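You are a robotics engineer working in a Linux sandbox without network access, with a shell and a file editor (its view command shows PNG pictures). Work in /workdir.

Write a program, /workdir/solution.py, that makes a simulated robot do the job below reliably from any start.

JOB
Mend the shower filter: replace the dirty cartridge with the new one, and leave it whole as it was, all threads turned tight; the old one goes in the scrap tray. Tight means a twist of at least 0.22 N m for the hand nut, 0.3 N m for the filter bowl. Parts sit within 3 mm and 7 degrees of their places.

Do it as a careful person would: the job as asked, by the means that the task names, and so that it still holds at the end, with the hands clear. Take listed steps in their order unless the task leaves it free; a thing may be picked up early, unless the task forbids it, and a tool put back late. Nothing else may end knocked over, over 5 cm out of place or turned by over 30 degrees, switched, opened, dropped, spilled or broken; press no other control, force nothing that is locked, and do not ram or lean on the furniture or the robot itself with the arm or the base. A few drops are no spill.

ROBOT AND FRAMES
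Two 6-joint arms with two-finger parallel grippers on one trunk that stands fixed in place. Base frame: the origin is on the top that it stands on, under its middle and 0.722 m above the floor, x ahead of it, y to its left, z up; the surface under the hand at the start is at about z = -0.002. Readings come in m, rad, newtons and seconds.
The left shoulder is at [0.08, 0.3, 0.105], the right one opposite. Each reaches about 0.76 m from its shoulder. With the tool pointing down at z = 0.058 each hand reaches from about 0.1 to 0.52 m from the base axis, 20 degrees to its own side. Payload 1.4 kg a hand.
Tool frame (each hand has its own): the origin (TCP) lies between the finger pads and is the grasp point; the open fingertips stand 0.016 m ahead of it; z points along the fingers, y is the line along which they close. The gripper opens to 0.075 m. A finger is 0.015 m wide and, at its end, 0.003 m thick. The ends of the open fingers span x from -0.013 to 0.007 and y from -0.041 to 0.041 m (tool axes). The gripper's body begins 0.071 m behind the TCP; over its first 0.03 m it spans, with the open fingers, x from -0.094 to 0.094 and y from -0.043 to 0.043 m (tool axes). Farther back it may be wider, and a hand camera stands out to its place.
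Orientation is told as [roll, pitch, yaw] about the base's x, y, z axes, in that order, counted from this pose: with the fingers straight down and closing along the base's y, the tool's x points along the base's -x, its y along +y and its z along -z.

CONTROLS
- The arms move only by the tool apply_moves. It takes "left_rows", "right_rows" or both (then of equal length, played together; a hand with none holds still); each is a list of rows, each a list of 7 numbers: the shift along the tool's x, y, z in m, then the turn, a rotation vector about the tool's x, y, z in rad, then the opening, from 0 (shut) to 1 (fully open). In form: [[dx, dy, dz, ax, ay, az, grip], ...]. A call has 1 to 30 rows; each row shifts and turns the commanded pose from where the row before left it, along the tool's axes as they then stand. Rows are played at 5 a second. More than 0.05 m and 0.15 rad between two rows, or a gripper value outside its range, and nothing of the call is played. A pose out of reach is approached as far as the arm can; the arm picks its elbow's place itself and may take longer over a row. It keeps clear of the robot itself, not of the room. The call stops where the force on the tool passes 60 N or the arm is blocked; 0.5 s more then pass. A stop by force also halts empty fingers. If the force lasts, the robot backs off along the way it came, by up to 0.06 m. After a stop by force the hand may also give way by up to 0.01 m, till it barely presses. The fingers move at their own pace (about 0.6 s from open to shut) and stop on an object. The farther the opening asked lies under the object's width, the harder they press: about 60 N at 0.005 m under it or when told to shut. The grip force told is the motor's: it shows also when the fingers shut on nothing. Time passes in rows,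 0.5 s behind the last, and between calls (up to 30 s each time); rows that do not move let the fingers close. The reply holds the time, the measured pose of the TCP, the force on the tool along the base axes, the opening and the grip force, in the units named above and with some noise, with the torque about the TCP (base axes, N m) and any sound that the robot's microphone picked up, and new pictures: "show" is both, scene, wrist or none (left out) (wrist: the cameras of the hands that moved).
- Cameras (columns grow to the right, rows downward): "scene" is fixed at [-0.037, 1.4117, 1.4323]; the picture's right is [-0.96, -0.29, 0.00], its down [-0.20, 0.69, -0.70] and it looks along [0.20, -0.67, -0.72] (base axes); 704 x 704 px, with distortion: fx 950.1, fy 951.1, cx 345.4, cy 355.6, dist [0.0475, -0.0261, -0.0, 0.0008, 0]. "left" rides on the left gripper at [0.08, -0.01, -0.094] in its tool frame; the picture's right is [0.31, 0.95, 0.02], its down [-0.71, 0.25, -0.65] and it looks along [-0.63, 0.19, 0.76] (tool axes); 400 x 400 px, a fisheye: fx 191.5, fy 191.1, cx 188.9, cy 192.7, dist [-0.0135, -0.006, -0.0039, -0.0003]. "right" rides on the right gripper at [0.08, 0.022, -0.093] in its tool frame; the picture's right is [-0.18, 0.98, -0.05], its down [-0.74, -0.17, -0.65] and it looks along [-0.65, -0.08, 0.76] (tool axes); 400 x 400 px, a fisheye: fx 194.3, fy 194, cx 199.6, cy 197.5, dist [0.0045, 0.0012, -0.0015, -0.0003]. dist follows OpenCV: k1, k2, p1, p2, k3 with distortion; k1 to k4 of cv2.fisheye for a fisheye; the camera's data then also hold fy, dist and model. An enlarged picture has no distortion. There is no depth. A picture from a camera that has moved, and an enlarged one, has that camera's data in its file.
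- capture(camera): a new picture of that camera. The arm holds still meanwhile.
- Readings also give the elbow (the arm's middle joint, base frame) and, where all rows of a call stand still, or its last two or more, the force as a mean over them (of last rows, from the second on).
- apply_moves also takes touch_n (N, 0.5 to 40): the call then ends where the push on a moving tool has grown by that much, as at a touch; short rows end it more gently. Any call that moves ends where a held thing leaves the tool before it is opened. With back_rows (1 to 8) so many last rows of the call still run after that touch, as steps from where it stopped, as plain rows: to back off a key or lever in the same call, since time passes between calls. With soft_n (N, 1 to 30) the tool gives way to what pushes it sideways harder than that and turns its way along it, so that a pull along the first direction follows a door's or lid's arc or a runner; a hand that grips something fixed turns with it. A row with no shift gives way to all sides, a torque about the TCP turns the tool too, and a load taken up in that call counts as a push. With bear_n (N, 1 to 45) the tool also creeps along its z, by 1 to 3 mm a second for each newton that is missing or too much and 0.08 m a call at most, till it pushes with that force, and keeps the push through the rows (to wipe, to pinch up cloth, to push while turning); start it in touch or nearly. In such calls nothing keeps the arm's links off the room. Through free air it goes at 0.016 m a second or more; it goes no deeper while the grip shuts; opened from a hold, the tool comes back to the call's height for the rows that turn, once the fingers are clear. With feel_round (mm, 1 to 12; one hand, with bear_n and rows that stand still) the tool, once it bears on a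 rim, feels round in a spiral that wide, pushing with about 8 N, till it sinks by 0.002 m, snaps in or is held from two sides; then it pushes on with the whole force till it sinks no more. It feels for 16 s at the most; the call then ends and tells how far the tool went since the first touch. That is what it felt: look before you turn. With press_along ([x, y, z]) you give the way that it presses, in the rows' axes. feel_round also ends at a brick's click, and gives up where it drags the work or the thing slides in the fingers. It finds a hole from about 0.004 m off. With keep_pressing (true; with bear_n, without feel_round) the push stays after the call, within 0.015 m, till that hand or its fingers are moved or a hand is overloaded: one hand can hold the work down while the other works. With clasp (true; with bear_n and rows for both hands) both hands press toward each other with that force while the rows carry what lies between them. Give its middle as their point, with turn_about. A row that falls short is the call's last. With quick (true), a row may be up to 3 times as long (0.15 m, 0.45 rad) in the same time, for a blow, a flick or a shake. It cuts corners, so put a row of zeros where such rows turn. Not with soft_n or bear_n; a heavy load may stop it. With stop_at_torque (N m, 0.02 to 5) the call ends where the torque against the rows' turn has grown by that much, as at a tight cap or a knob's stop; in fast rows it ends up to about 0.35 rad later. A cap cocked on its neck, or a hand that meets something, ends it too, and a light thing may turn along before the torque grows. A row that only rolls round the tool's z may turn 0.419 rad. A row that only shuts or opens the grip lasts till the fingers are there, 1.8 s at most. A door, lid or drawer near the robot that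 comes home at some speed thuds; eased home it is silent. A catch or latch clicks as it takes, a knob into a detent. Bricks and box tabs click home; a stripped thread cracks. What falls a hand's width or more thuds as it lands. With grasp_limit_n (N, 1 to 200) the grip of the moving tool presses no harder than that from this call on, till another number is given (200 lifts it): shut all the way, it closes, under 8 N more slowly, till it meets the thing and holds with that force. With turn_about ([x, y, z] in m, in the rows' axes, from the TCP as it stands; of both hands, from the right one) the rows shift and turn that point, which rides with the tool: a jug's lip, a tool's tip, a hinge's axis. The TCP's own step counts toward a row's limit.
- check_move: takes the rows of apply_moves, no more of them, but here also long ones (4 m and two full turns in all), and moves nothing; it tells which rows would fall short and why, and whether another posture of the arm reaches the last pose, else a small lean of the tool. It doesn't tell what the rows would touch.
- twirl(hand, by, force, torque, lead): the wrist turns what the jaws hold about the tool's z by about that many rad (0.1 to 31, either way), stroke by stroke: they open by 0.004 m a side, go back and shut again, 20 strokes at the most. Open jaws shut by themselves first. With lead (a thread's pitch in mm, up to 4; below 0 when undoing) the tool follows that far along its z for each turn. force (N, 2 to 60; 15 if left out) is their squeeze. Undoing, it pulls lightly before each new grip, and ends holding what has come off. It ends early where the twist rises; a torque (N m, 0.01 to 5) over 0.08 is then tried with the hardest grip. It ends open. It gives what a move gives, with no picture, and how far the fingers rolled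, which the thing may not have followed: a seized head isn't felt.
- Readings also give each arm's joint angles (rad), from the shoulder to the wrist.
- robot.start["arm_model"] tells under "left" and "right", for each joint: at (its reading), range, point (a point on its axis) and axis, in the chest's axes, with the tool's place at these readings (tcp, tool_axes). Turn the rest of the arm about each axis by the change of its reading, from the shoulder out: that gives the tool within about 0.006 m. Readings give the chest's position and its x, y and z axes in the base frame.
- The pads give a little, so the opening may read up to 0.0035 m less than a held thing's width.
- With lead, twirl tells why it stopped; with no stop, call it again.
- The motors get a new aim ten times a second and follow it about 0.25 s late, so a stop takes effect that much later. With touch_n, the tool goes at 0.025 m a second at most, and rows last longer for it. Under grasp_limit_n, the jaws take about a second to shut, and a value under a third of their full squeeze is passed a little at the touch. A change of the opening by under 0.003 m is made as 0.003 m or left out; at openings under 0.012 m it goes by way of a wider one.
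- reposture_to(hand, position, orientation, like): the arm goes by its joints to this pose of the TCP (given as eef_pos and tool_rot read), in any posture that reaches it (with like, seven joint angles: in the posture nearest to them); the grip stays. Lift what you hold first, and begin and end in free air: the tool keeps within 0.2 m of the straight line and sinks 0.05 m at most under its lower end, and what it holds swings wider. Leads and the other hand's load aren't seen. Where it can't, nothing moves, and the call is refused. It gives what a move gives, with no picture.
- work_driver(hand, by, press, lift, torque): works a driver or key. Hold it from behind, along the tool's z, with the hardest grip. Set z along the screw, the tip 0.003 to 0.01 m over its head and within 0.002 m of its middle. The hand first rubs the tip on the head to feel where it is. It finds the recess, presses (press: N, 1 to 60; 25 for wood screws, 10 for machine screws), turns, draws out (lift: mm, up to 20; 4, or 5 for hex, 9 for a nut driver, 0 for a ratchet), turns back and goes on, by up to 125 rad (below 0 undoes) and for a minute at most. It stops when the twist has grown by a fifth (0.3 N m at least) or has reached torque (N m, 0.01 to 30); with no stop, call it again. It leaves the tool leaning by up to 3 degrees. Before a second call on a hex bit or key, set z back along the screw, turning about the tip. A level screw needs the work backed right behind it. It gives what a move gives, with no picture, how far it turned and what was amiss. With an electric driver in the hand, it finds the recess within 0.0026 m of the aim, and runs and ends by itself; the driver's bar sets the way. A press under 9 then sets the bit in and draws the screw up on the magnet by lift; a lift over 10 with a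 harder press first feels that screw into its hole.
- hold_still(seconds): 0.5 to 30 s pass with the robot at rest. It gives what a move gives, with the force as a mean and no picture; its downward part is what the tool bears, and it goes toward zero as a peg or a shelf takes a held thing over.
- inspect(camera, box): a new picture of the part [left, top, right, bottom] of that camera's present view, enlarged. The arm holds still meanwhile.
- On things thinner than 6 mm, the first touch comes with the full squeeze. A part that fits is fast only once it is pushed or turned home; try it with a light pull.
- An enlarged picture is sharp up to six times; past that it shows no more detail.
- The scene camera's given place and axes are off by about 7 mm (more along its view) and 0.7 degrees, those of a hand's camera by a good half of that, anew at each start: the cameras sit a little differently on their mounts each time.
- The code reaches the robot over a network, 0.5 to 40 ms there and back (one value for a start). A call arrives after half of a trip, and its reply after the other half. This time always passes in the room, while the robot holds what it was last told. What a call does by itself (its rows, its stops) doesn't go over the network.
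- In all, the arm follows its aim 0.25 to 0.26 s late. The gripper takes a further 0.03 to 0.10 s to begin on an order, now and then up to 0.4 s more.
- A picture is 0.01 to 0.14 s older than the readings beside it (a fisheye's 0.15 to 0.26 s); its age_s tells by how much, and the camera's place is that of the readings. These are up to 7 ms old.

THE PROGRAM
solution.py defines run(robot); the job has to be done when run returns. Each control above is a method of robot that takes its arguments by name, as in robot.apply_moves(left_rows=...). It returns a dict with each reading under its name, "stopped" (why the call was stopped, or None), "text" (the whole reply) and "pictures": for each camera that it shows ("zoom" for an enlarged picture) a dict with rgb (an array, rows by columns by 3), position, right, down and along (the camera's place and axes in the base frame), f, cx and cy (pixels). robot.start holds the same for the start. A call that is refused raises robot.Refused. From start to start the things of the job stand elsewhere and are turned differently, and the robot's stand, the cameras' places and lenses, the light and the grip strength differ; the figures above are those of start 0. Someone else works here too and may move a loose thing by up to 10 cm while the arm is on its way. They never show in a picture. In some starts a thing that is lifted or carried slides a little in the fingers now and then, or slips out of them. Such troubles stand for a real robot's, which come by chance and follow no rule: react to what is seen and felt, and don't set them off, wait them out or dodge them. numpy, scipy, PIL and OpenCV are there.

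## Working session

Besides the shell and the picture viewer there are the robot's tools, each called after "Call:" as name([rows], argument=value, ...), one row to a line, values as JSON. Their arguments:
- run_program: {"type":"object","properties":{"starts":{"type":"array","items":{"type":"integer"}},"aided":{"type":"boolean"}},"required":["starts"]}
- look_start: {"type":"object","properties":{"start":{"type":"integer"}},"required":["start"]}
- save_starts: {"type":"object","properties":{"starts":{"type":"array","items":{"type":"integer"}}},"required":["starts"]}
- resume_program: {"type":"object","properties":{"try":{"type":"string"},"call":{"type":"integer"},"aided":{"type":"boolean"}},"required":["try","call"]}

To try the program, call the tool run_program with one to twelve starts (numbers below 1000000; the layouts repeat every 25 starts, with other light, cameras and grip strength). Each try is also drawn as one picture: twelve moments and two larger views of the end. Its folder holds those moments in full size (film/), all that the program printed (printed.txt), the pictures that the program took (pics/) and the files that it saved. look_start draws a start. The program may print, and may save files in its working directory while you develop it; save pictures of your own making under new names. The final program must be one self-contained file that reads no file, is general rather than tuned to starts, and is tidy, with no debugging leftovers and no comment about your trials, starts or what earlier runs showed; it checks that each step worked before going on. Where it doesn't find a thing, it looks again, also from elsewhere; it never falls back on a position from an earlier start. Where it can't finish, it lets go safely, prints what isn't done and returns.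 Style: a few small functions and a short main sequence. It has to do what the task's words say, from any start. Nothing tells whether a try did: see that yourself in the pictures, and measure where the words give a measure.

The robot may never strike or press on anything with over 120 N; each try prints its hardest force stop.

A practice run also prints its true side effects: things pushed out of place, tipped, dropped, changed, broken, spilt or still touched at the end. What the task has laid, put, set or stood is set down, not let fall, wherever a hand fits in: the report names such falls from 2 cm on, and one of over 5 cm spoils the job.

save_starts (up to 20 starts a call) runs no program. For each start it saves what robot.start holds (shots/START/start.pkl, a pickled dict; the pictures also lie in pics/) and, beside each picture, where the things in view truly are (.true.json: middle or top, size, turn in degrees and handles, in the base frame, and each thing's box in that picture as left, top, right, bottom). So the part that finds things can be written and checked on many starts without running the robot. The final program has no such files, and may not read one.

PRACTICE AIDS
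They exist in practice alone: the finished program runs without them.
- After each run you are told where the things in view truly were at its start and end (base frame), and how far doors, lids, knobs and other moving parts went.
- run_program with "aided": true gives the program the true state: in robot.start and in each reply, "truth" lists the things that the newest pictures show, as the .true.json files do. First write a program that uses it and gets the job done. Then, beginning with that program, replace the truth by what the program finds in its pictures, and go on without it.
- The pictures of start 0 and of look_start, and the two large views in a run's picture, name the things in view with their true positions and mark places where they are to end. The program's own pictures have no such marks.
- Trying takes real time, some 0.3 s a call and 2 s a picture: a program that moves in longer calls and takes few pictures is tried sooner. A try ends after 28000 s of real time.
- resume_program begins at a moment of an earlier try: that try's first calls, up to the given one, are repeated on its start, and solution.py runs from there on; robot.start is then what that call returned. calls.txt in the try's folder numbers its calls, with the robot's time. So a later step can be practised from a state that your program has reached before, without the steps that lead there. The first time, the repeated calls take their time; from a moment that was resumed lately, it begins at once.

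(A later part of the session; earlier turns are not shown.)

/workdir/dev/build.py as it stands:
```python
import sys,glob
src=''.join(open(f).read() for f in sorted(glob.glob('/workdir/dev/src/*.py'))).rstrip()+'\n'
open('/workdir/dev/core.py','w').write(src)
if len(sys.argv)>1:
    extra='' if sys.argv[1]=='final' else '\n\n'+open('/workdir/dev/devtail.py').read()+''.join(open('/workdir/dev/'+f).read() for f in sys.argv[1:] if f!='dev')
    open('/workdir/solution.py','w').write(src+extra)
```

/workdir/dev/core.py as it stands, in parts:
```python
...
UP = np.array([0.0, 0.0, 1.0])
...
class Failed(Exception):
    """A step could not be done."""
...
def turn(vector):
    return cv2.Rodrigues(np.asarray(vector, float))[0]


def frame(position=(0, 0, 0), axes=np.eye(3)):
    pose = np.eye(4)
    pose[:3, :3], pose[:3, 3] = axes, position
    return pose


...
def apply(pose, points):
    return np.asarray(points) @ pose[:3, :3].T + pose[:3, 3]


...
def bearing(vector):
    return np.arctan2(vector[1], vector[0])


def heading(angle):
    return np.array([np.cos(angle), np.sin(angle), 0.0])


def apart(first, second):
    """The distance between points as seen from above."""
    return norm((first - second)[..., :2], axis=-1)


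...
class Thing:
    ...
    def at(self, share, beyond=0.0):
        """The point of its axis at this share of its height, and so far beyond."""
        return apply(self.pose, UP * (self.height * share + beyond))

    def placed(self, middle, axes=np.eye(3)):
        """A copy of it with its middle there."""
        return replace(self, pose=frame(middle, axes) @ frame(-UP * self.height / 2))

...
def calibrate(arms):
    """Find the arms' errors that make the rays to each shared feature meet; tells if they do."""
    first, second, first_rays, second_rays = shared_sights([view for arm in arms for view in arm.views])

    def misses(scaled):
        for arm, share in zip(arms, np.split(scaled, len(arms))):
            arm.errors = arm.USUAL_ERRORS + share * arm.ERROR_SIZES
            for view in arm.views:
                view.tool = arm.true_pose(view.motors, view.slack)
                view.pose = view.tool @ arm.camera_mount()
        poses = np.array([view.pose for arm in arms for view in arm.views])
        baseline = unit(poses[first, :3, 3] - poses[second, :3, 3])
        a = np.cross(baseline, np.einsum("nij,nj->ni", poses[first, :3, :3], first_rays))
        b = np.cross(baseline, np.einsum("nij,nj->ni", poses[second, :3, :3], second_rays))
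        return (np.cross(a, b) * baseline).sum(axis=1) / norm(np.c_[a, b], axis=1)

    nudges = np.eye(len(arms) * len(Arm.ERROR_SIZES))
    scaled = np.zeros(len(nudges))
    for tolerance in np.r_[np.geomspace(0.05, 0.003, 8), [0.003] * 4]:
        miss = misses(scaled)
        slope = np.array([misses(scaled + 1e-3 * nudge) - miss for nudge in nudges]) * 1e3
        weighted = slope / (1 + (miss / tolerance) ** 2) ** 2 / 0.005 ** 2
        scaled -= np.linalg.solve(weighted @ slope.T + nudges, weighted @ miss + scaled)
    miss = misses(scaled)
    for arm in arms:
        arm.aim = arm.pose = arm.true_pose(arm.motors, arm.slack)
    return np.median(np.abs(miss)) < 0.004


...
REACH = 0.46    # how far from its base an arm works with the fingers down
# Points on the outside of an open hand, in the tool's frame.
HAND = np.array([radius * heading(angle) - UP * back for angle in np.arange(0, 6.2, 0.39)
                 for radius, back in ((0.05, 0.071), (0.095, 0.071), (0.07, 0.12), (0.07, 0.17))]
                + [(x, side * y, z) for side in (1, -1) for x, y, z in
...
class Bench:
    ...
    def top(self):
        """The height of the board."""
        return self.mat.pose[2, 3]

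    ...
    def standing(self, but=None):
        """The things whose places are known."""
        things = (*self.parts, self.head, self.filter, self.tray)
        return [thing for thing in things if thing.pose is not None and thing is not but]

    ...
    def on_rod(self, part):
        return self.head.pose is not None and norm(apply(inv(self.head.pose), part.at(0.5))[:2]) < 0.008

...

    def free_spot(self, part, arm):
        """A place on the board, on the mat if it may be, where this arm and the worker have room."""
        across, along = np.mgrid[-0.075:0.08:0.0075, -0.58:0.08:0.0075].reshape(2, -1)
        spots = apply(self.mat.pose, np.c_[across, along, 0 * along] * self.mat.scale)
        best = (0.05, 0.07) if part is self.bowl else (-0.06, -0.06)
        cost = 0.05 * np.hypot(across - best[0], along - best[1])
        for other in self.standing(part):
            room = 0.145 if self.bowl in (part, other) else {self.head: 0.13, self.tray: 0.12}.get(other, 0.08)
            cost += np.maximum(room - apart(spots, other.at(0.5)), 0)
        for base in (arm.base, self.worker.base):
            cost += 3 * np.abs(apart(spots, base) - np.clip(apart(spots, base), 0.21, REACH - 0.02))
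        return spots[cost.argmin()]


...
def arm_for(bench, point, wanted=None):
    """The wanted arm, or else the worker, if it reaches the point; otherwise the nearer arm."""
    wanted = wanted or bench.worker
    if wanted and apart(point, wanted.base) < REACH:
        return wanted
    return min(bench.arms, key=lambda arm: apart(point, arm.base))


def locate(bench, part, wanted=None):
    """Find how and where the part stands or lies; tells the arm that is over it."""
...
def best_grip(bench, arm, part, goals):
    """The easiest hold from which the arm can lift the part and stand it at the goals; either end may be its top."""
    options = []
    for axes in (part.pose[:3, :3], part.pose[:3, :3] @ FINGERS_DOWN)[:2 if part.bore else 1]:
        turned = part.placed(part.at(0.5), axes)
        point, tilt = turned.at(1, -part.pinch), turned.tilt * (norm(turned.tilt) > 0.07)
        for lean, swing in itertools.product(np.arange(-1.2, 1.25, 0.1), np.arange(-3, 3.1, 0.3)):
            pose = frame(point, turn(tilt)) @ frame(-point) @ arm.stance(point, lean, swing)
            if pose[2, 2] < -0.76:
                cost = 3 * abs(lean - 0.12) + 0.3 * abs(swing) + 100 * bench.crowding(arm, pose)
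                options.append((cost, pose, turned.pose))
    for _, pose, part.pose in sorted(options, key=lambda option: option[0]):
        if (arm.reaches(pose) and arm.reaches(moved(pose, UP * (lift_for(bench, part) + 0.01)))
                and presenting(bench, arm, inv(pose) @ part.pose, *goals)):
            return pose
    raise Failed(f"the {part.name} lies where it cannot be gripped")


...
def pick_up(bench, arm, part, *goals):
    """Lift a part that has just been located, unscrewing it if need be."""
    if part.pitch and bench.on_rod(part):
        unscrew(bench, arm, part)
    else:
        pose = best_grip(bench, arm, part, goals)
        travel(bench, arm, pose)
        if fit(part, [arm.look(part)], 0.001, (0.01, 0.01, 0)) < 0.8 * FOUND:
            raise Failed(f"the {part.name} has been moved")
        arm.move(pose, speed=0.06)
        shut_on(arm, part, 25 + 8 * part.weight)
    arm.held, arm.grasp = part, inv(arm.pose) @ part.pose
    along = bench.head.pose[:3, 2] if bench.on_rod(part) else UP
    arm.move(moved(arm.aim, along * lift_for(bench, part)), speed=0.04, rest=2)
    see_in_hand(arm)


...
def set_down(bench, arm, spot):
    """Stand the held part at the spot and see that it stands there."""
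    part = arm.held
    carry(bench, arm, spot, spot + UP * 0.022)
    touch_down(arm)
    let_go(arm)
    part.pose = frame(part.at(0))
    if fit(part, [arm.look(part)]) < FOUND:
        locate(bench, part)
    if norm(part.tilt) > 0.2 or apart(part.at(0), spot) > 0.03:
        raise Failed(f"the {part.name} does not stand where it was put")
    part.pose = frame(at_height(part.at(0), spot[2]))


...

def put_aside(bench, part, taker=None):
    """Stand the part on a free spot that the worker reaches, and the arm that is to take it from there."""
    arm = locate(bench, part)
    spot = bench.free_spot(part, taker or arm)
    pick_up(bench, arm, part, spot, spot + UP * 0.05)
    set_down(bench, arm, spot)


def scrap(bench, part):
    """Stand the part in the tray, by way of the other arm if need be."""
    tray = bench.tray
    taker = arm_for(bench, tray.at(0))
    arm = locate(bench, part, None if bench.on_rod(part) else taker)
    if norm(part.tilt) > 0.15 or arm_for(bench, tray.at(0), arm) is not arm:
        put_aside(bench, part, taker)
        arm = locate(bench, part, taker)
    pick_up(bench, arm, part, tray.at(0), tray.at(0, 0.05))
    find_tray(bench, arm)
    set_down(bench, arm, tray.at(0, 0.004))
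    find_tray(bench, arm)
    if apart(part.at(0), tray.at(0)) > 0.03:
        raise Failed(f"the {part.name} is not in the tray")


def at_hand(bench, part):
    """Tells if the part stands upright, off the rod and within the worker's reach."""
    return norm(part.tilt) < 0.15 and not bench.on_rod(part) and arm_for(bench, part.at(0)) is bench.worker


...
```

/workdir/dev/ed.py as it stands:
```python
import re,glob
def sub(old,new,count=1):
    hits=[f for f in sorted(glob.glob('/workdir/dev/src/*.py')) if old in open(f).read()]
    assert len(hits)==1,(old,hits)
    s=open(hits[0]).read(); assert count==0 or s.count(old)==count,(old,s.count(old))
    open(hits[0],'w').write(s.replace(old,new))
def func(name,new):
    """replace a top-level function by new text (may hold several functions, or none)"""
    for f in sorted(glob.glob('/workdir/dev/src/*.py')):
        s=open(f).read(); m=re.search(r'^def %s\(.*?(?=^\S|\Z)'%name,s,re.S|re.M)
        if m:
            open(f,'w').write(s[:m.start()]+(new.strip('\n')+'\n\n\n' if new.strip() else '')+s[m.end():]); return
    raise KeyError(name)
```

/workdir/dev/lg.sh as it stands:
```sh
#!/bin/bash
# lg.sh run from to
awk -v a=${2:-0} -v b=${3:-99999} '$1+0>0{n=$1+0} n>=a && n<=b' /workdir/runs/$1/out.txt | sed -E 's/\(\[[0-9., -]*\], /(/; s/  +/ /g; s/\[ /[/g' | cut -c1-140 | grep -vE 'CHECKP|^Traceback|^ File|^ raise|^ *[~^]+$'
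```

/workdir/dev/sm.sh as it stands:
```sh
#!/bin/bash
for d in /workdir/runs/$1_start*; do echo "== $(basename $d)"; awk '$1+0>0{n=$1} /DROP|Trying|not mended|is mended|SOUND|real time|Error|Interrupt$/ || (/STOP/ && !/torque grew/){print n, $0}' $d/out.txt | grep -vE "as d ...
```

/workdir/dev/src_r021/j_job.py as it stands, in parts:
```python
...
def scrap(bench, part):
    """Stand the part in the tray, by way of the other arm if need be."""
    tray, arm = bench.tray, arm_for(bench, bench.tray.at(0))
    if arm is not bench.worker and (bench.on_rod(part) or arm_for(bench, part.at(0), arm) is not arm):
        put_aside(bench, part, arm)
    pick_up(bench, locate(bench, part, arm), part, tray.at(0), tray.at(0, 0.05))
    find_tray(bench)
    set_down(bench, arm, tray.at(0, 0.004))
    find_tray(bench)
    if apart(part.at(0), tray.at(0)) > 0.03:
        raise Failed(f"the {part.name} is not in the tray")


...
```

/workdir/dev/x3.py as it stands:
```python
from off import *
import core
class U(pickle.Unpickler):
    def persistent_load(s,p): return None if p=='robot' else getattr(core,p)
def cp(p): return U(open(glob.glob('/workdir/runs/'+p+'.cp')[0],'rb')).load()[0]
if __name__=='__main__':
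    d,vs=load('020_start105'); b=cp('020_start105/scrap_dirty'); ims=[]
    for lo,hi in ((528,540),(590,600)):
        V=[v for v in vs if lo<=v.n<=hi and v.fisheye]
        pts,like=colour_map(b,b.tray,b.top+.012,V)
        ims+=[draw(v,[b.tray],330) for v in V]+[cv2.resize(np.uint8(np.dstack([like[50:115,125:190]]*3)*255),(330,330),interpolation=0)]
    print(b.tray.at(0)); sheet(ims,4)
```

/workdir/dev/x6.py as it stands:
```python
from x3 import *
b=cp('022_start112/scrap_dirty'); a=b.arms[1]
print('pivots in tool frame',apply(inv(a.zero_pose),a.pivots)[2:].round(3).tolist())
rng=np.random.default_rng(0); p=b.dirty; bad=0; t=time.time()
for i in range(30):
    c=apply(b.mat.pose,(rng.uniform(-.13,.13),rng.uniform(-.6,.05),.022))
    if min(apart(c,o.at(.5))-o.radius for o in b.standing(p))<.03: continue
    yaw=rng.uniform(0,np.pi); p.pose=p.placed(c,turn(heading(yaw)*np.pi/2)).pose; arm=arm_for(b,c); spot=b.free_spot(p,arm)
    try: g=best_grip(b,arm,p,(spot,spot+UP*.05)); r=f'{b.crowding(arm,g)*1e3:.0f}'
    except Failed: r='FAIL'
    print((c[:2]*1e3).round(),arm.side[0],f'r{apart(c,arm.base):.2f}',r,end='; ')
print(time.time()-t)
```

```bash
cd /workdir/dev; cat > p11.py <<'E'
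from ed import *
sub('''HAND = np.array([radius * heading(angle) - UP * back for angle in np.arange(0, 6.2, 0.39)
                 for radius, back in ((0.05, 0.071), (0.095, 0.071), (0.07, 0.12), (0.07, 0.17))]''',
'''HAND = np.array([radius * heading(angle) + (x, 0, z) for angle in np.arange(0, 6.2, 0.39) for radius, x, z in
                 [(0.05, 0, -0.071), (0.095, 0, -0.071), (0.05, -0.044, -0.13), (0.06, -0.05, -0.17)]]''')
E
python3 p11.py; python3 build.py; cat >> x6.py <<'E'
for i in range(0):pass
E
python3 x6.py
```

```text
pivots in tool frame [[0.208, 0.002, -0.221], [-0.044, -0.001, -0.24], [-0.083, -0.0, -0.166], [-0.044, -0.0, -0.131]]
[ 169. -160.] r r0.18 0; [442. 193.] l r0.40 28; [373. 417.] l r0.33 0; [228. 384.] l r0.19 0; [360. -79.] r r0.37 FAIL; [ 269. -164.] r r0.25 0; [494. 431.] l r0.45 21; [269. -94.] l r0.45 0; [355. 389.] l r0.31 9; [276.  73.] l r0.31 1; [267. 226.] l r0.22 11; [436. 312.] l r0.38 12; [ 388. -160.] r r0.36 0; [233. 117.] l r0.25 0; [ 221. -143.] r r0.23 0; [ 216. -117.] l r0.44 0; [ 260. -113.] l r0.46 0; [444. 123.] l r0.42 20; 2.083028793334961
```

```bash
cd /workdir/dev; cat > x7.py <<'E'
from x3 import *
b=cp('022_start112/scrap_dirty')
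rng=np.random.default_rng(1); t=time.time(); n=0
for p in (b.dirty,b.block):
  keep=p.pose
  for i in range(120):
    c=apply(b.mat.pose,(rng.uniform(-.13,.13),rng.uniform(-.6,.05),.022))
    if min(apart(c,o.at(.5))-o.radius for o in b.standing(p))<.03: continue
    yaw=rng.uniform(0,np.pi); p.pose=p.placed(c,turn(heading(yaw)*np.pi/2)).pose; arm=arm_for(b,c); spot=b.free_spot(p,arm); n+=1
    ax=p.pose[:3,2]
    try: g=best_grip(b,arm,p,(spot,spot+UP*.05))
    except Failed:
        try: best_grip(b,arm,p,(arm.base+[.28,0,.03],)); why='goal'
        except Failed: why='grip'
        o=b.arms[0] if arm is b.arms[1] else b.arms[1]; s2=b.free_spot(p,o)
        try: best_grip(b,o,p,(s2,s2+UP*.05)); alt='other ok'
        except Failed: alt='other no'
        print(p.name,(c[:2]*1e3).round(),arm.side[0],f'r{apart(c,arm.base):.2f} rel yaw {np.degrees((bearing(ax)-bearing(c-arm.base))%np.pi):.0f}',why,f'spot r{apart(spot,arm.base):.2f}',alt,f'{apart(c,o.base):.2f}')
  p.pose=keep
print(n,time.time()-t)
E
python3 x7.py
```

```text
dirty cartridge [ 300. -111.] r r0.31 rel yaw 164 goal spot r0.44 other ok 0.48
dirty cartridge [364. -98.] r r0.36 rel yaw 24 goal spot r0.44 other ok 0.50
dirty cartridge [ 285. -125.] r r0.29 rel yaw 166 goal spot r0.44 other ok 0.48
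carbon block [ 360. -111.] r r0.35 rel yaw 23 goal spot r0.44 other ok 0.51
carbon block [386. -81.] r r0.39 rel yaw 169 goal spot r0.44 other ok 0.50
carbon block [ 394. -110.] r r0.38 rel yaw 23 goal spot r0.44 other ok 0.53
carbon block [367. -79.] r r0.38 rel yaw 22 goal spot r0.44 other ok 0.49
148 19.467074871063232
```

```bash
cd /workdir/dev; cat > p12.py <<'E'
from ed import *
sub('''    def free_spot(self, part, arm):
        """A place on the board, on the mat if it may be, where this arm and the worker have room."""''',
'''    def free_spot(self, part, *arms):
        """A place on the board, on the mat if it may be, where these arms have room."""''')
sub('''        for base in (arm.base, self.worker.base):
            cost += 3 * np.abs(apart(spots, base) - np.clip(apart(spots, base), 0.21, REACH - 0.02))''',
'''        for arm in arms:
            cost += 3 * np.abs(apart(spots, arm.base) - np.clip(apart(spots, arm.base), 0.21, REACH - 0.02))''')
sub('''    """The easiest hold from which the arm can lift the part and stand it at the goals; either end may be its top."""''',
'''    """The easiest hold, if any, for lifting the part and standing it at the goals; either end may be its top."""''')
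sub('''            return pose
    raise Failed(f"the {part.name} lies where it cannot be gripped")''','''            return pose
    return None''')
sub('''        pose = best_grip(bench, arm, part, goals)
''','''        pose = best_grip(bench, arm, part, goals)
        if pose is None:
            raise Failed(f"the {part.name} lies where it cannot be gripped")
''')
func('put_aside','''
def put_aside(bench, part, taker=None):
    """Stand the part on a free spot, if it can be in reach of the arm that is to take it from there."""
    arm = locate(bench, part)
    spot = bench.free_spot(part, arm, taker or bench.worker)
    if norm(part.tilt) > 0.15 and best_grip(bench, arm, part, (spot, spot + UP * 0.05)) is None:
        spot = bench.free_spot(part, arm)
    pick_up(bench, arm, part, spot, spot + UP * 0.05)
    set_down(bench, arm, spot)


def make_ready(bench, part, taker):
    """Locate the part, and see that it stands upright, and where this arm can take it."""
    for _ in range(3):
        arm = locate(bench, part, None if bench.on_rod(part) else taker)
        if arm is taker and norm(part.tilt) < 0.15 and (part is bench.dirty or not bench.on_rod(part)):
            return
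        put_aside(bench, part, taker)
    raise Failed(f"the {part.name} cannot be brought within reach")
''')
func('at_hand','')
sub('''    tray = bench.tray
    taker = arm_for(bench, tray.at(0))
    arm = locate(bench, part, None if bench.on_rod(part) else taker)
    if norm(part.tilt) > 0.15 or arm_for(bench, tray.at(0), arm) is not arm:
        put_aside(bench, part, taker)
        arm = locate(bench, part, taker)
''','''    tray, arm = bench.tray, arm_for(bench, bench.tray.at(0))
    make_ready(bench, part, arm)
''')
sub('''    locate(bench, part)
    if not at_hand(bench, part):
        put_aside(bench, part)
        locate(bench, part)
''','''    make_ready(bench, part, arm)
''')
E
python3 p12.py; python3 build.py
sed -i 's/spot=b.free_spot(p,arm); n+=1/spot=b.free_spot(p,arm); n+=1/; s/s2=b.free_spot(p,o)/s2=b.free_spot(p,o)/' x7.py; python3 x7.py; grep -n "free_spot" src/*.py; awk 'length>120{print FILENAME": "FNR}' src/*.py
```

```text
148 17.428892374038696
src/g_bench.py:95:    def free_spot(self, part, *arms):
src/j_job.py:39:    spot = bench.free_spot(part, arm, taker or bench.worker)
src/j_job.py:41:        spot = bench.free_spot(part, arm)
src/j_job.py:102:                    set_down(bench, arm, bench.cradle.at(0) if part is bench.filter else bench.free_spot(part, arm))
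```

```bash
cd /workdir/dev; cat > x7.py <<'E'
from x3 import *
b=cp('022_start112/scrap_dirty')
rng=np.random.default_rng(1); t=time.time(); n=m=0
for p in (b.dirty,b.block,b.nut,b.spacer):
  keep=p.pose
  for i in range(100):
    c=apply(b.mat.pose,(rng.uniform(-.16,.16),rng.uniform(-.6,.05),p.radius))
    if min(apart(c,o.at(.5))-o.radius for o in b.standing(p))<.03: continue
    yaw=rng.uniform(0,np.pi); p.pose=p.placed(c,turn(heading(yaw)*np.pi/2)).pose; arm=arm_for(b,c); spot=b.free_spot(p,arm,b.worker); n+=1
    ax=p.pose[:3,2]
    if best_grip(b,arm,p,(spot,spot+UP*.05)) is None:
        m+=1; spot=b.free_spot(p,arm)
        if best_grip(b,arm,p,(spot,spot+UP*.05)) is None: print(p.name,(c[:2]*1e3).round(),arm.side[0],f'r{apart(c,arm.base):.2f} rel yaw {np.degrees((bearing(ax)-bearing(c-arm.base))%np.pi):.0f}')
  p.pose=keep
print(n,m,time.time()-t)
E
python3 x7.py; python3 build.py dev
```

```text
dirty cartridge [ 301. -111.] r r0.31 rel yaw 164
dirty cartridge [ 379. -100.] r r0.38 rel yaw 25
dirty cartridge [ 446. -107.] r r0.43 rel yaw 150
dirty cartridge [ 317. -173.] r r0.29 rel yaw 5
carbon block [ 375. -113.] r r0.37 rel yaw 24
carbon block [406. -84.] r r0.41 rel yaw 171
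carbon block [ 396. -165.] r r0.36 rel yaw 37
carbon block [425. -67.] r r0.43 rel yaw 158
286 8 34.004560708999634
```

```bash
cd /workdir/dev; cat > p13.py <<'E'
from ed import *
sub('''    def free_spot(self, part, *arms):''','''    def free_spot(self, part, *arms, reach=REACH - 0.02):''')
sub('''np.clip(apart(spots, arm.base), 0.21, REACH - 0.02))''','''np.clip(apart(spots, arm.base), 0.21, reach))''')
sub('''        spot = bench.free_spot(part, arm)
''','''        spot = bench.free_spot(part, arm, reach=0.3)
''')
E
python3 p13.py; python3 build.py dev; sed -i 's/m+=1; spot=b.free_spot(p,arm)/m+=1; spot=b.free_spot(p,arm,reach=.3)/' x7.py; python3 x7.py
```

```text
286 8 28.861820220947266
```

Call:
run_program(starts=[134,125,141,143], aided=true)

```text
start 134: the program ran to its end; ended at 2400 s after 1585 calls; force stops 0; side effects: none; picture: runs/024_start134/film.png
truly, at the start (base frame, m): new cartridge middle [0.227, -0.207, 0.024], turned -71.0 degrees; spacer disc middle [0.357, 0.23, 0.085], turned -64.0 degrees; carbon block middle [0.358, 0.23, 0.105], turned -57.0 degrees; hand nut middle [0.357, 0.23, 0.126], turned -146.0 degrees; filter bowl middle [0.357, 0.23, 0.103], turned 80.0 degrees; dirty cartridge middle [0.357, 0.231, 0.063], turned -69.0 degrees; scrap tray top [0.368, 0.062, 0.01], turned -3.0 degrees; filter head middle [0.357, 0.23, 0.071], turned -57.0 degrees; blue dish middle [0.437, -0.388, 0.004], turned 88.0 degrees; cedar block middle [0.515, 0.235, 0.006], turned 102.0 degrees; folded yellow t-shirt middle [0.539, -0.231, 0.031], turned 83.0 degrees; folded red t-shirt middle [0.529, -0.222, 0.01], turned 81.0 degrees; linen tray middle [0.532, -0.227, 0.001], turned 82.0 degrees; service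 board middle [0.309, 0.145, 0.004], turned -98.0 degrees; scrap tray middle [0.368, 0.062, 0.017], turned -3.0 degrees; filter leaflet middle [0.613, 0.482, 0.128], turned -96.0 degrees
truly, at the end (base frame, m): new cartridge middle [0.319, 0.22, 0.056], turned 2.0 degrees; spacer disc middle [0.319, 0.22, 0.079], turned -157.0 degrees; carbon block middle [0.319, 0.22, 0.098], turned -31.0 degrees; filter bowl middle [0.319, 0.22, 0.096], turned -161.0 degrees; dirty cartridge middle [0.369, 0.062, 0.028], turned -132.0 degrees; scrap tray top [0.368, 0.061, 0.01], turned -3.0 degrees; blue dish middle [0.437, -0.388, 0.004], turned 88.0 degrees; filter head middle [0.319, 0.22, 0.064], turned -99.0 degrees; service board middle [0.309, 0.145, 0.004], turned -98.0 degrees
truly, parts that move: brown carton left bottom flap turns from 90 (shut) to 0 (open) degrees: 0 at the start, 0 to 0 on the way, 0 at the end; brown carton front bottom flap turns from 90 (shut) to 0 (open) degrees: 0 at the start, 0 to 0 on the way, 0 at the end; brown carton back bottom flap turns from 90 (shut) to 0 (open) degrees: 0 at the start, 0 to 0 on the way, 0 at the end

start 125: the program ran to its end; ended at 1819 s after 1220 calls; force stops 0; side effects: none; picture: runs/024_start125/film.png
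truly, at the start (base frame, m): new cartridge middle [0.189, -0.258, 0.017], turned -16.0 degrees; spacer disc middle [0.327, 0.221, 0.08], turned -98.0 degrees; carbon block middle [0.327, 0.221, 0.099], turned -97.0 degrees; filter bowl middle [0.328, 0.221, 0.098], turned 106.0 degrees; dirty cartridge middle [0.327, 0.221, 0.058], turned -98.0 degrees; scrap tray top [0.339, 0.013, 0.013], turned 37.0 degrees; filter head middle [0.328, 0.221, 0.066], turned -101.0 degrees; folded yellow t-shirt middle [0.521, -0.239, 0.034], turned 81.0 degrees; blue dish middle [0.43, -0.41, 0.006], turned 72.0 degrees; folded red t-shirt middle [0.512, -0.23, 0.013], turned 78.0 degrees; linen tray middle [0.515, -0.235, 0.004], turned 79.0 degrees; cedar block middle [0.527, 0.19, 0.009], turned 69.0 degrees; service board middle [0.313, 0.149, 0.007], turned -101.0 degrees; filter leaflet middle [0.617, 0.476, 0.13], turned -105.0 degrees; scrap tray middle [0.339, 0.013, 0.019], turned 37.0 degrees; teal t-shirt middle [0.542, 0.022, 0.03], its own corners (two of the hem, then the upper outer ends) [[0.62, 0.017, -0.001], [0.558, 0.011, -0.001], [0.536, 0.115, -0.001], [0.593, -0.059, -0.001]], the middle of its top edge [0.471, 0.072, 0.004], 20% lying open
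truly, at the end (base frame, m): new cartridge middle [0.327, 0.223, 0.058], turned -103.0 degrees; spacer disc middle [0.327, 0.222, 0.08], turned -99.0 degrees; carbon block middle [0.326, 0.222, 0.099], turned -88.0 degrees; filter bowl middle [0.327, 0.222, 0.097], turned -88.0 degrees; dirty cartridge middle [0.339, 0.013, 0.03], turned -128.0 degrees; scrap tray top [0.339, 0.013, 0.013], turned 37.0 degrees; blue dish middle [0.43, -0.41, 0.006], turned 72.0 degrees; filter head middle [0.327, 0.222, 0.066], turned -102.0 degrees; service board middle [0.313, 0.15, 0.007], turned -101.0 degrees

start 141: the program ran to its end; ended at 1859 s after 1310 calls; force stops 0; side effects: none; picture: runs/024_start141/film.png
truly, at the start (base frame, m): new cartridge middle [0.205, -0.382, 0.024], turned -18.0 degrees; spacer disc middle [0.317, 0.031, 0.077], turned -101.0 degrees; carbon block middle [0.317, 0.031, 0.096], turned -101.0 degrees; filter bowl middle [0.317, 0.031, 0.094], turned -6.0 degrees; dirty cartridge middle [0.317, 0.031, 0.055], turned -101.0 degrees; scrap tray top [0.259, -0.272, 0.01], turned -120.0 degrees; scrap tray middle [0.259, -0.272, 0.017], turned -120.0 degrees; teal t-shirt middle [0.534, -0.182, 0.027], its own corners (two of the hem, then the upper outer ends) [[0.612, -0.188, -0.003], [0.55, -0.193, -0.004], [0.528, -0.089, -0.004], [0.584, -0.263, -0.004]], the middle of its top edge [0.462, -0.132, 0.001], 20% lying open; folded yellow t-shirt middle [0.512, -0.443, 0.032], turned 80.0 degrees; folded red t-shirt middle [0.503, -0.434, 0.01], turned 78.0 degrees; linen tray middle [0.506, -0.439, 0.001], turned 79.0 degrees; filter leaflet middle [0.624, 0.271, 0.128], turned -97.0 degrees; filter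 head middle [0.317, 0.031, 0.063], turned -101.0 degrees; service board middle [0.304, -0.042, 0.004], turned -101.0 degrees; cedar block middle [0.531, 0.012, 0.006], turned 74.0 degrees; blue dish middle [0.464, -0.611, 0.003], turned 79.0 degrees
truly, at the end (base frame, m): new cartridge middle [0.317, 0.031, 0.055], turned 19.0 degrees; spacer disc middle [0.317, 0.031, 0.077], turned -104.0 degrees; carbon block middle [0.317, 0.031, 0.096], turned -112.0 degrees; hand nut middle [0.317, 0.031, 0.116], turned 141.0 degrees; filter bowl middle [0.317, 0.031, 0.094], turned -117.0 degrees; dirty cartridge middle [0.255, -0.275, 0.028], turned -125.0 degrees; scrap tray top [0.258, -0.272, 0.01], turned -120.0 degrees; scrap tray middle [0.258, -0.272, 0.017], turned -120.0 degrees; folded yellow t-shirt middle [0.512, -0.443, 0.032], turned 80.0 degrees; blue dish middle [0.464, -0.611, 0.003], turned 79.0 degrees; folded red t-shirt middle [0.503, -0.434, 0.01], turned 78.0 degrees; linen tray middle [0.506, -0.439, 0.001], turned 79.0 degrees

start 143: the program ran to its end; ended at 1774 s after 1206 calls; force stops 0; side effects: none; picture: runs/024_start143/film.png
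truly, at the start (base frame, m): 
truly, at the end (base frame, m): new cartridge middle [0.338, -0.128, 0.054], turned 97.0 degrees; spacer disc middle [0.337, -0.127, 0.076], turned -83.0 degrees; carbon block middle [0.337, -0.128, 0.096], turned -88.0 degrees; filter bowl middle [0.338, -0.127, 0.094], turned -99.0 degrees; dirty cartridge middle [0.388, -0.394, 0.026], turned -128.0 degrees; scrap tray top [0.391, -0.395, 0.008], turned 19.0 degrees; scrap tray middle [0.391, -0.395, 0.014], turned 19.0 degrees; service board middle [0.349, -0.202, 0.001], turned -82.0 degrees; filter head middle [0.338, -0.127, 0.062], turned -83.0 degrees
```

```bash
cd /workdir/dev; ./sm.sh 024
```

```text
== 024_start125
1219 The filter is mended and the dirty cartridge is in the scrap tray.
1219 real time 2372 cpu 64 sim 1818.8
== 024_start134
415 Trying again, as the filter does not go on.
1584 The filter is mended and the dirty cartridge is in the scrap tray.
1584 real time 3395 cpu 114 sim 2399.9
== 024_start141
1309 The filter is mended and the dirty cartridge is in the scrap tray.
1309 real time 2381 cpu 57 sim 1858.9
== 024_start143
1205 The filter is mended and the dirty cartridge is in the scrap tray.
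1205 real time 2371 cpu 53 sim 1774.3
```

```bash
cd /workdir/dev; cp -r src src_r024; ./lg.sh 024_start134 0 520 | cut -c1-150 | head -120
```

```text
2 t0 > survey right
41 fit find_mount fingers 0.71 at [9.7 -0.3 -8. ] d [9.7 -0.3 -8. ] tilt [0.2 -0. -0.1] s1.000
41 t50 > survey left
81 fit find_mount fingers 0.70 at [-1. -0.4 1.4] d [-1. -0.4 1.4] tilt [0.1 0.1 0.1] s1.000
90 fit best10 filter 0.44 at [354.5 225. 84. ] d [2.5 -3. 2. ] tilt [-0.2 0.8 32.6] s1.010 err [-2.5 -5. 13. ] 0
99 fit best10 filter 0.52 at [354.3 225. 85.4] d [-0.2 -0. 1.4] tilt [-0.6 0.4 35.5] s0.999 err [-2.7 -5. 14.4] 0
99 fit best18 mat 0.63 at [341. 411.2 2.8] d [5. 3.2 -9.5] tilt [-0.5 0.6 -8.5] s0.995
100 fit best1 mat 0.66 at [348. 409.6 3.1] d [7. -1.5 0.3] tilt [-0.3 0.8 -8.5] s0.990
100 t149 > find_tray
109 < see_tray scrap tray True
109 t172 > locate new cartridge
120 fit best1 new cartridge 0.13 at [218.5 -215.8 21.6] d [-1.5 -3.8 0.5] tilt [-1.2 0.3] s0.999 err [-80.5 -47.8 -2.4] 0
120 fit best19 new cartridge 0.27 at [217.2 -219.3 18.9] d [-1.3 -3.5 -2.7] tilt [-90.7 12.9] s0.999 err [-81.8 -51.3 -5.1] 0
120 fit best19 new cartridge 0.27 at [216. -219.2 18.6] d [-1.2 0.1 -0.2] tilt [-90.8 12.8] s0.999 err [-83. -51.2 -5.4] 0
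120 fit best19 new cartridge 0.27 at [217.7 -219.4 18.4] d [1.7 -0.2 -0.2] tilt [-90.7 12.8] s0.999 err [-81.3 -51.4 -5.6] 0
130 fit best1 new cartridge 0.13 at [214.2 181.4 19.7] d [2.2 -2.6 -1.4] tilt [-0. 0.4] s0.999 err [-84.8 349.4 -4.3] 0
130 fit best19 new cartridge 0.19 at [214.9 184.2 26.1] d [0.7 2.8 6.4] tilt [-13.5 -89.7] s0.999 err [-84.1 352.2 2.1] 0
130 fit best19 new cartridge 0.29 at [214.9 184.2 26.3] d [-0. -0. 0.2] tilt [-13.5 -89.7] s0.999 err [-84.1 352.2 2.3] 0
130 fit best19 new cartridge 0.29 at [214.9 184.2 26.3] d [-0. -0. -0.] tilt [-13.5 -89.7] s0.999 err [-84.1 352.2 2.3] 0
139 fit best1 new cartridge 0.14 at [225.8 269. 21.8] d [1.8 1. 0.7] tilt [-0.1 -0.6] s0.999 err [-73.2 437. -2.2] 0
139 fit best19 new cartridge 0.23 at [227.1 268.8 18.9] d [1.3 -0.2 -3. ] tilt [-13.8 -92.7] s0.999 err [-71.9 436.8 -5.1] 0
139 fit best19 new cartridge 0.30 at [225.6 269. 19. ] d [-1.4 0.2 0.1] tilt [-14.3 -97.4] s0.999 err [-73.4 437. -5. ] 0
139 fit best19 new cartridge 0.23 at [227.1 268.8 18.8] d [1.5 -0.2 -0.2] tilt [-13.8 -92.7] s0.999 err [-71.9 436.8 -5.2] 0
148 fit best1 new cartridge 0.14 at [505.2 365.5 20.8] d [1.2 1.5 -0.3] tilt [0.1 -0. ] s0.999 err [206.2 533.5 -3.2] 0
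148 fit best19 new cartridge 0.25 at [513. 367.7 24.4] d [7.8 2.2 3.6] tilt [86.9 -12. ] s0.998 err [214. 535.7 0.4] 0
148 fit best19 new cartridge 0.31 at [517.2 367. 26.6] d [4.2 -0.7 2.2] tilt [-92.2 12.9] s0.999 err [218.2 535. 2.6] 0
148 fit best19 new cartridge 0.32 at [513.3 364.1 26.6] d [-3.9 -2.8 -0.1] tilt [-12.1 -96.7] s0.999 err [214.3 532.1 2.6] 0
157 fit best1 new cartridge 0.13 at [496.1 306.7 21.3] d [0.1 -5.3 0.2] tilt [1. -0.2] s0.999 err [197.1 474.7 -2.7] 0
157 fit best19 new cartridge 0.26 at [507.1 302.3 20.1] d [11. -4.4 -1.1] tilt [90.5 -7.4] s0.999 err [208.1 470.3 -3.9] 0
157 fit best19 new cartridge 0.37 at [509.4 293.3 24.8] d [2.3 -9. 4.6] tilt [88.8 -11. ] s0.998 err [210.4 461.3 0.8] 0
157 fit best19 new cartridge 0.37 at [509.4 293.3 24.9] d [-0. -0. 0.1] tilt [-89.9 11.1] s0.998 err [210.4 461.3 0.9] 0
166 fit best1 new cartridge 0.09 at [536.6 574. 20.6] d [0.6 -2. -0.5] tilt [-0. 0.] s0.999 err [237.6 742. -3.4] 0
166 fit best19 new cartridge 0.24 at [542.7 577.2 15.8] d [6.1 3.2 -4.9] tilt [9.8 87.6] s0.999 err [243.7 745.2 -8.2] 0
166 fit best19 new cartridge 0.25 at [543.1 579.7 9.4] d [0.5 2.5 -6.4] tilt [9.6 88.1] s0.999 err [244.1 747.7 -14.6] 0
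166 fit best19 new cartridge 0.17 at [547.3 575.6 11.6] d [4.2 -4.1 2.2] tilt [-90. 12.7] s0.999 err [248.3 743.6 -12.4] 0
167 t315 > survey right
207 t370 > survey left
257 fit best1 new cartridge 0.11 at [300.6 -192. 20.1] d [0.6 0. -1. ] tilt [0.1 -0.2] s0.999 err [1.6 -24. -3.9] 0
257 fit best19 new cartridge 0.24 at [296.5 -178.2 16.4] d [-4.2 13.8 -3.6] tilt [-5.1 -2.7] s0.999 err [-2.5 -10.2 -7.6] 0
257 fit best19 new cartridge 0.61 at [291. -172.6 27.7] d [-5.5 5.6 11.3] tilt [0.3 0.7] s0.998 err [-8. -4.6 3.7] 0
257 t445 > seat filter
267 fit best10 filter 0.46 at [354.3 225.4 84.7] d [-0. 0.4 2.7] tilt [0.1 0.4 33.2] s1.003 err [-2.7 -4.6 13.7] 0
276 fit best10 filter 0.53 at [354.1 225. 85.9] d [-0.2 -0.4 1.1] tilt [-0.6 0.4 35.3] s0.996 err [-2.9 -5. 14.9] 0
285 fit best9 cradle 0.47 at [315.7 214.9 5.7] d [-3.6 -2.6 1.2] tilt [-0.3 0.8 -8.4] s0.996
285 t498 > pick_up left filter [0.316 0.215 0.006]
288 fit pick_up filter 0.55 at [354.1 225.1 86. ] d [0. 0. 0.2] tilt [-0.5 0.3 35.3] s0.996 err [-2.9 -4.9 15. ] 0
292 < shut_on left filter 97 z 153.2 lag [0.6 -0.5 0.5 -3. ] w 32.1 Tz 0.04 (-57.0, 0)
294 fit see_in_hand filter 0.54 at [352.6 225.7 107.5] d [-0. 0.3 0. ] tilt [-0.1 1.3 35.1] s0.996 err [-1.4 -4.3 16.5] 1
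296 fit see_in_hand filter 0.48 at [318.2 218. 93.6] d [0. 0.2 0.2] tilt [0.1 0.8 -9. ] s0.996 err [-1.8 -4. 16.6] 1
298 fit see_in_hand filter 0.51 at [318. 217.2 93.6] d [0.3 -0.1 -0. ] tilt [0.2 0.6 -9.7] s0.996 err [-2. -3.8 16.6] 1
298 t511 > slip_on left [0.316 0.215 0.015]
305 slip_on sw-0.67 z 154.3 lag [1. -1.8 -5.8 -1.1] w 32.1 Tz 0.0 (-99.0, 1) foot [0.6 1.8 -0.2]
306 fit see_in_hand filter 0.53 at [316.5 217. 87.3] d [0.2 -0.1 -0.1] tilt [-0.2 -0.2 -10. ] s0.996 err [-1.5 -4. 16.3] 1
309 sinks_in sw-0.67 z 155.2 lag [-0.4 -3.2 -6.6 0.8] w 32.1 Tz -0.01 (-105.0, 1)
311 fit see_in_hand filter 0.46 at [315.6 220. 95.1] d [-0.3 -0. 0.2] tilt [0.4 0.5 -11.1] s0.996 err [-1.4 -4. 17.1] 1
318 slip_on sw-0.67 z 154.4 lag [1.1 -1. -5.9 -2.5] w 32.1 Tz 0.03 (-105.0, 0) foot [-0.5 0.8 -0.1]
319 fit see_in_hand filter 0.49 at [315.2 216.2 87.7] d [-0.1 -0. 0.2] tilt [-0.4 -0.1 -11.6] s0.996 err [-2.8 -3.8 16.7] 0
322 sinks_in sw-0.67 z 155.4 lag [-0.4 -3.1 -6.9 -0.4] w 32.1 Tz 0.06 (-109.0, 1)
324 fit see_in_hand filter 0.47 at [315.3 220. 94.2] d [0. -0. -0.] tilt [0.4 0.5 -12.8] s0.996 err [-2.7 -4. 17.2] 1
331 slip_on sw-0.67 z 154.4 lag [0.8 -0.3 -6.1 1.8] w 32.1 Tz 0.0 (-109.0, 0) foot [0.2 -1.8 0.1]
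332 fit see_in_hand filter 0.47 at [316.1 213.9 87.7] d [0.1 -0.1 0. ] tilt [-0.8 -0.1 -13.4] s0.996 err [-2.9 -3.1 16.7] 0
335 sinks_in sw-0.67 z 155.3 lag [-1. -3.9 -7. -2.7] w 32.1 Tz 0.0 (-111.0, 1)
337 fit see_in_hand filter 0.47 at [315.4 219.5 94. ] d [0. 0. -0.1] tilt [0.4 0.6 -14. ] s0.996 err [-1.6 -3.5 17. ] 1
344 slip_on sw-0.68 z 154.7 lag [1.1 -0.2 -6.3 4.1] w 32.1 Tz -0.01 (-111.0, 0) foot [0.4 0.7 0.3]
345 fit see_in_hand filter 0.47 at [316.4 216.3 87.7] d [0.1 -0.1 -0.1] tilt [-0.6 -0. -15.8] s0.996 err [-2.6 -3.7 16.7] 0
348 sinks_in sw-0.68 z 153.9 lag [1.3 -3.5 -5.5 3.4] w 32.1 Tz -0.02 (-113.0, 2)
350 fit see_in_hand filter 0.44 at [316. 222.2 94.8] d [-0. 0.1 0. ] tilt [0.5 0.5 -16.3] s0.996 err [-2. -4.8 16.8] 1
357 slip_on sw-0.67 z 154.6 lag [0.9 -1.5 -6. -4.8] w 31.8 Tz 0.03 (-112.0, 0) foot [-0.9 0.5 0.1]
358 fit see_in_hand filter 0.47 at [314.8 216.6 87.6] d [0. -0. -0.] tilt [-1. -0.2 -16.6] s0.996 err [-3.2 -4.4 16.6] 0
361 sinks_in sw-0.67 z 154.0 lag [1.4 -4.5 -5.6 -1.1] w 31.8 Tz -0.05 (-116.0, 1)
363 fit see_in_hand filter 0.42 at [314. 221.1 94. ] d [-0. -0. -0.1] tilt [0.5 0.3 -16.9] s0.996 err [-2. -3.9 17. ] 1
370 slip_on sw-0.67 z 154.8 lag [1.1 -1.3 -6.3 -1.7] w 31.8 Tz 0.05 (-115.0, 1) foot [2. -0.6 0.3]
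371 fit see_in_hand filter 0.45 at [317.3 215.5 87.9] d [-0. -0. -0.] tilt [-1. -0.4 -17.9] s0.996 err [-2.7 -3.5 16.9] 1
374 sinks_in sw-0.67 z 154.1 lag [2.7 -5.8 -5.6 -4.3] w 31.8 Tz 0.05 (-115.0, 2)
376 fit see_in_hand filter 0.45 at [317. 219.9 94.4] d [0. 0. -0.] tilt [0.2 0.3 -18.3] s0.996 err [-2. -5.1 17.4] 1
383 slip_on sw-0.68 z 154.6 lag [1.7 -1.1 -6. -0.9] w 31.8 Tz 0.0 (-115.0, 0) foot [-1.8 1.9 -0. ]
384 fit see_in_hand filter 0.45 at [313.9 218.1 87.6] d [-0.1 -0. -0. ] tilt [-1. -0.1 -18.7] s0.996 err [-2.1 -3.9 16.6] 0
387 sinks_in sw-0.68 z 154.3 lag [1.3 -3.6 -5.7 -2.2] w 31.8 Tz 0.01 (-116.0, 1)
389 fit see_in_hand filter 0.45 at [313.7 222.6 93.4] d [0. 0.1 0. ] tilt [0.2 0.3 -19.7] s0.996 err [-2.3 -3.4 17.4] 1
396 slip_on sw-0.67 z 154.9 lag [0.7 -0.3 -6.3 0.6] w 31.8 Tz 0.0 (-116.0, 0) foot [0.1 -1.9 0.3]
397 fit see_in_hand filter 0.49 at [315.6 214. 87.8] d [0. -0. -0.1] tilt [-0.7 -0.3 -20.5] s0.996 err [-2.4 -4. 16.8] 0
400 sinks_in sw-0.67 z 155.7 lag [-0.4 -2.9 -7.1 -1.5] w 31.8 Tz 0.0 (-116.0, 1)
402 fit see_in_hand filter 0.47 at [313.7 218.6 93.5] d [0. -0.1 -0.1] tilt [0.3 0.5 -21.2] s0.996 err [-2.3 -4.4 17.5] 1
409 slip_on sw-0.68 z 154.9 lag [0.7 -0.8 -6.2 0.7] w 31.8 Tz -0.04 (-116.0, 0) foot [2.1 0.7 0.2]
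410 fit see_in_hand filter 0.50 at [317.8 216.7 87.7] d [0.1 0. -0.1] tilt [-0.8 -0.3 -22.3] s0.996 err [-2.2 -3.3 16.7] 0
413 sinks_in sw-0.68 z 155.1 lag [1.1 -3.8 -6.3 -2.2] w 31.8 Tz 0.02 (-117.0, 1)
415 fit see_in_hand filter 0.47 at [315.8 221.3 95.3] d [0.1 -0.2 0. ] tilt [0.1 0.1 -22.7] s0.996 err [-2.2 -3.7 17.3] 1
Trying again, as the filter does not go on.
<run_path>.Failed: the filter does not go on
415 t680 > recover
416 t682 > set_down left [0.316 0.215 0.006]
419 fit see_in_hand filter 0.52 at [318.5 217. 146.1] d [-0.2 0.1 -0.2] tilt [-1.2 -4. 14. ] s0.996 err [-2.5 -3. 17.1] 4
422 fit see_in_hand filter 0.53 at [319.7 216.9 146.8] d [-0.2 0. -0.1] tilt [-1.2 -4.1 13.6] s0.996 err [-2.3 -3.1 16.8] 4
436 < touch_down left z 155.5 lag [1.7 -0.2 -0.5 7.3] w 31.8 Tz -0.03 (-79.0, 0)
441 fit set_down filter 0.48 at [312.8 215.5 86.9] d [-0.7 -0.1 -1.1] tilt [-0.5 0.3 -0. ] s0.996 err [-3.2 -4.5 15.9] 0
441 t702 > seat filter
450 fit best10 filter 0.46 at [313.1 215.8 84.8] d [0.7 0.9 2.8] tilt [-0.2 0.8 9.8] s1.008 err [-2.9 -4.2 13.8] 0
459 fit best10 filter 0.53 at [313.3 215.7 86.6] d [0.2 -0.1 1.8] tilt [-0.5 0.5 8.6] s0.997 err [-2.7 -4.3 15.6] 0
468 fit best9 cradle 0.39 at [315.6 214.7 6.1] d [-3.7 -2.7 1.7] tilt [-0.3 0.8 -8.5] s0.997
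468 t746 > pick_up left filter [0.316 0.215 0.006]
471 fit pick_up filter 0.55 at [313.4 216.1 86.8] d [0.1 0.4 0.2] tilt [-0.4 0.3 8.6] s0.997 err [-2.6 -3.9 15.8] 0
475 < shut_on left filter 138.13 z 154.5 lag [0. -0.1 0.1 -0.9] w 31.8 Tz -0.01 (-79.0, 0)
477 fit see_in_hand filter 0.52 at [311.2 216.8 115.2] d [-0.5 -0.7 -0.2] tilt [-0.9 0.8 9.6] s0.997 err [-1.8 -4.2 17.2] 1
479 fit see_in_hand filter 0.52 at [317.6 218.7 97.6] d [0.2 0.3 -0.1] tilt [1. 0.1 -8.5] s0.997 err [-2.4 -4.3 16.6] 2
481 fit see_in_hand filter 0.53 at [317.1 216.7 97.9] d [0.3 0.2 0.2] tilt [0.2 0. -7.1] s0.997 err [-1.9 -4.3 16.9] 1
481 t758 > slip_on left [0.316 0.215 0.015]
488 slip_on sw-0.31 z 155.4 lag [-0.5 0.4 -5.5 2.7] w 31.8 Tz 0.0 (-97.0, 0) foot [1.9 -0.8 -0.4]
489 fit see_in_hand filter 0.54 at [317.4 214.2 87.6] d [0. -0.1 0. ] tilt [-0.2 -0.3 -7.1] s0.997 err [-2.6 -3.8 16.6] 0
492 sinks_in sw-0.31 z 151.1 lag [0.2 -1.2 -1.3 3.8] w 31.8 Tz 0.0 (-98.0, 1)
498 < touch_down left z 148.9 lag [0.4 -2. -4.1 1.6] w 31.8 Tz 0.01 (-98.0, 0)
511 fit best10 filter 0.49 at [316.1 215.9 78.4] d [-0.4 -1.2 -3.6] tilt [-0.5 0.6 -8.6] s1.004 err [-2.9 -5.1 14.4] 0
520 fit best10 filter 0.54 at [315.9 216.2 80.4] d [-0.2 0.3 2. ] tilt [-0.4 0.6 -8.5] s0.994 err [-3.1 -4.8 16.4] 0
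```

```bash
cd /workdir/runs; python3 - <<'E'
import glob,re,numpy as np
for f in sorted(glob.glob('0[12][0-9]_*/out.txt')):
    L=[l for l in open(f)]
    for i,l in enumerate(L):
        m=re.match(r'(\d+)\s+fit best19 (\w+) \w+ ([\d.]+) at.*tilt \[(.*?)\].*err \[(.*?)\]',l)
        if m and not (i+1<len(L) and 'best19' in L[i+1] and L[i+1].startswith(m[1]+' ')):
            e=np.linalg.norm(np.array(m[5].split(),float)); t=np.linalg.norm(np.array(m[4].split(),float))
            if float(m[3])>.3: print(f[:3],f[9:12],m[2],m[3],f'e{e:.0f} t{t:.0f}',end=' | ')
E
```

```text
019 100 new 0.62 e12 t91 | 019 100 new 0.68 e8 t1 | 019 105 new 0.68 e5 t90 | 019 105 new 0.33 e265 t96 | 019 105 new 0.33 e321 t85 | 019 105 new 0.34 e157 t86 | 019 105 new 0.77 e6 t90 | 019 109 new 0.70 e9 t1 | 019 114 new 0.74 e14 t26 | 020 105 new 0.62 e5 t90 | 020 105 filter 0.53 e7 t1 | 020 105 dirty 0.70 e3 t36 | 020 105 hand 0.53 e5 t0 | 020 105 filter 0.54 e7 t1 | 020 105 filter 0.53 e8 t1 | 020 105 filter 0.55 e7 t1 | 020 105 filter 0.55 e7 t1 | 020 105 filter 0.54 e7 t1 | 020 109 new 0.72 e9 t1 | 020 116 spacer 0.54 e6 t2 | 020 116 hand 0.54 e6 t1 | 021 103 new 0.62 e10 t1 | 021 103 filter 0.53 e13 t1 | 021 109 new 0.72 e9 t1 | 021 109 filter 0.52 e8 t1 | 021 109 filter 0.54 e8 t1 | 021 114 new 0.70 e14 t26 | 021 114 filter 0.52 e8 t0 | 022 109 new 0.75 e9 t0 | 022 110 new 0.33 e397 t91 | 022 110 new 0.33 e329 t77 | 022 110 dirty 0.71 e5 t2 | 022 110 spacer 0.40 e114 t88 | 022 110 spacer 0.33 e118 t91 | 022 112 new 0.61 e12 t0 | 022 112 hand 0.33 e62 t101 | 022 112 hand 0.61 e7 t90 | 022 112 carbon 0.35 e182 t23 | 022 112 dirty 0.58 e12 t90 | 022 119 new 0.67 e8 t0 | 022 119 hand 0.34 e520 t91 | 022 119 hand 0.33 e484 t88 | 022 119 hand 0.37 e637 t99 | 022 119 hand 0.33 e492 t86 | 022 119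 hand 0.31 e363 t92 | 022 119 hand 0.37 e637 t99 | 022 119 hand 0.33 e269 t100 | 022 119 hand 0.32 e225 t85 | 022 119 hand 0.36 e454 t92 | 022 119 hand 0.39 e582 t99 | 024 125 new 0.67 e12 t89 | 024 125 filter 0.54 e6 t1 | 024 134 new 0.32 e574 t97 | 024 134 new 0.37 e507 t91 | 024 134 new 0.61 e10 t1 | 024 134 filter 0.54 e6 t0 | 024 143 new 0.66 e5 t2 | 
```

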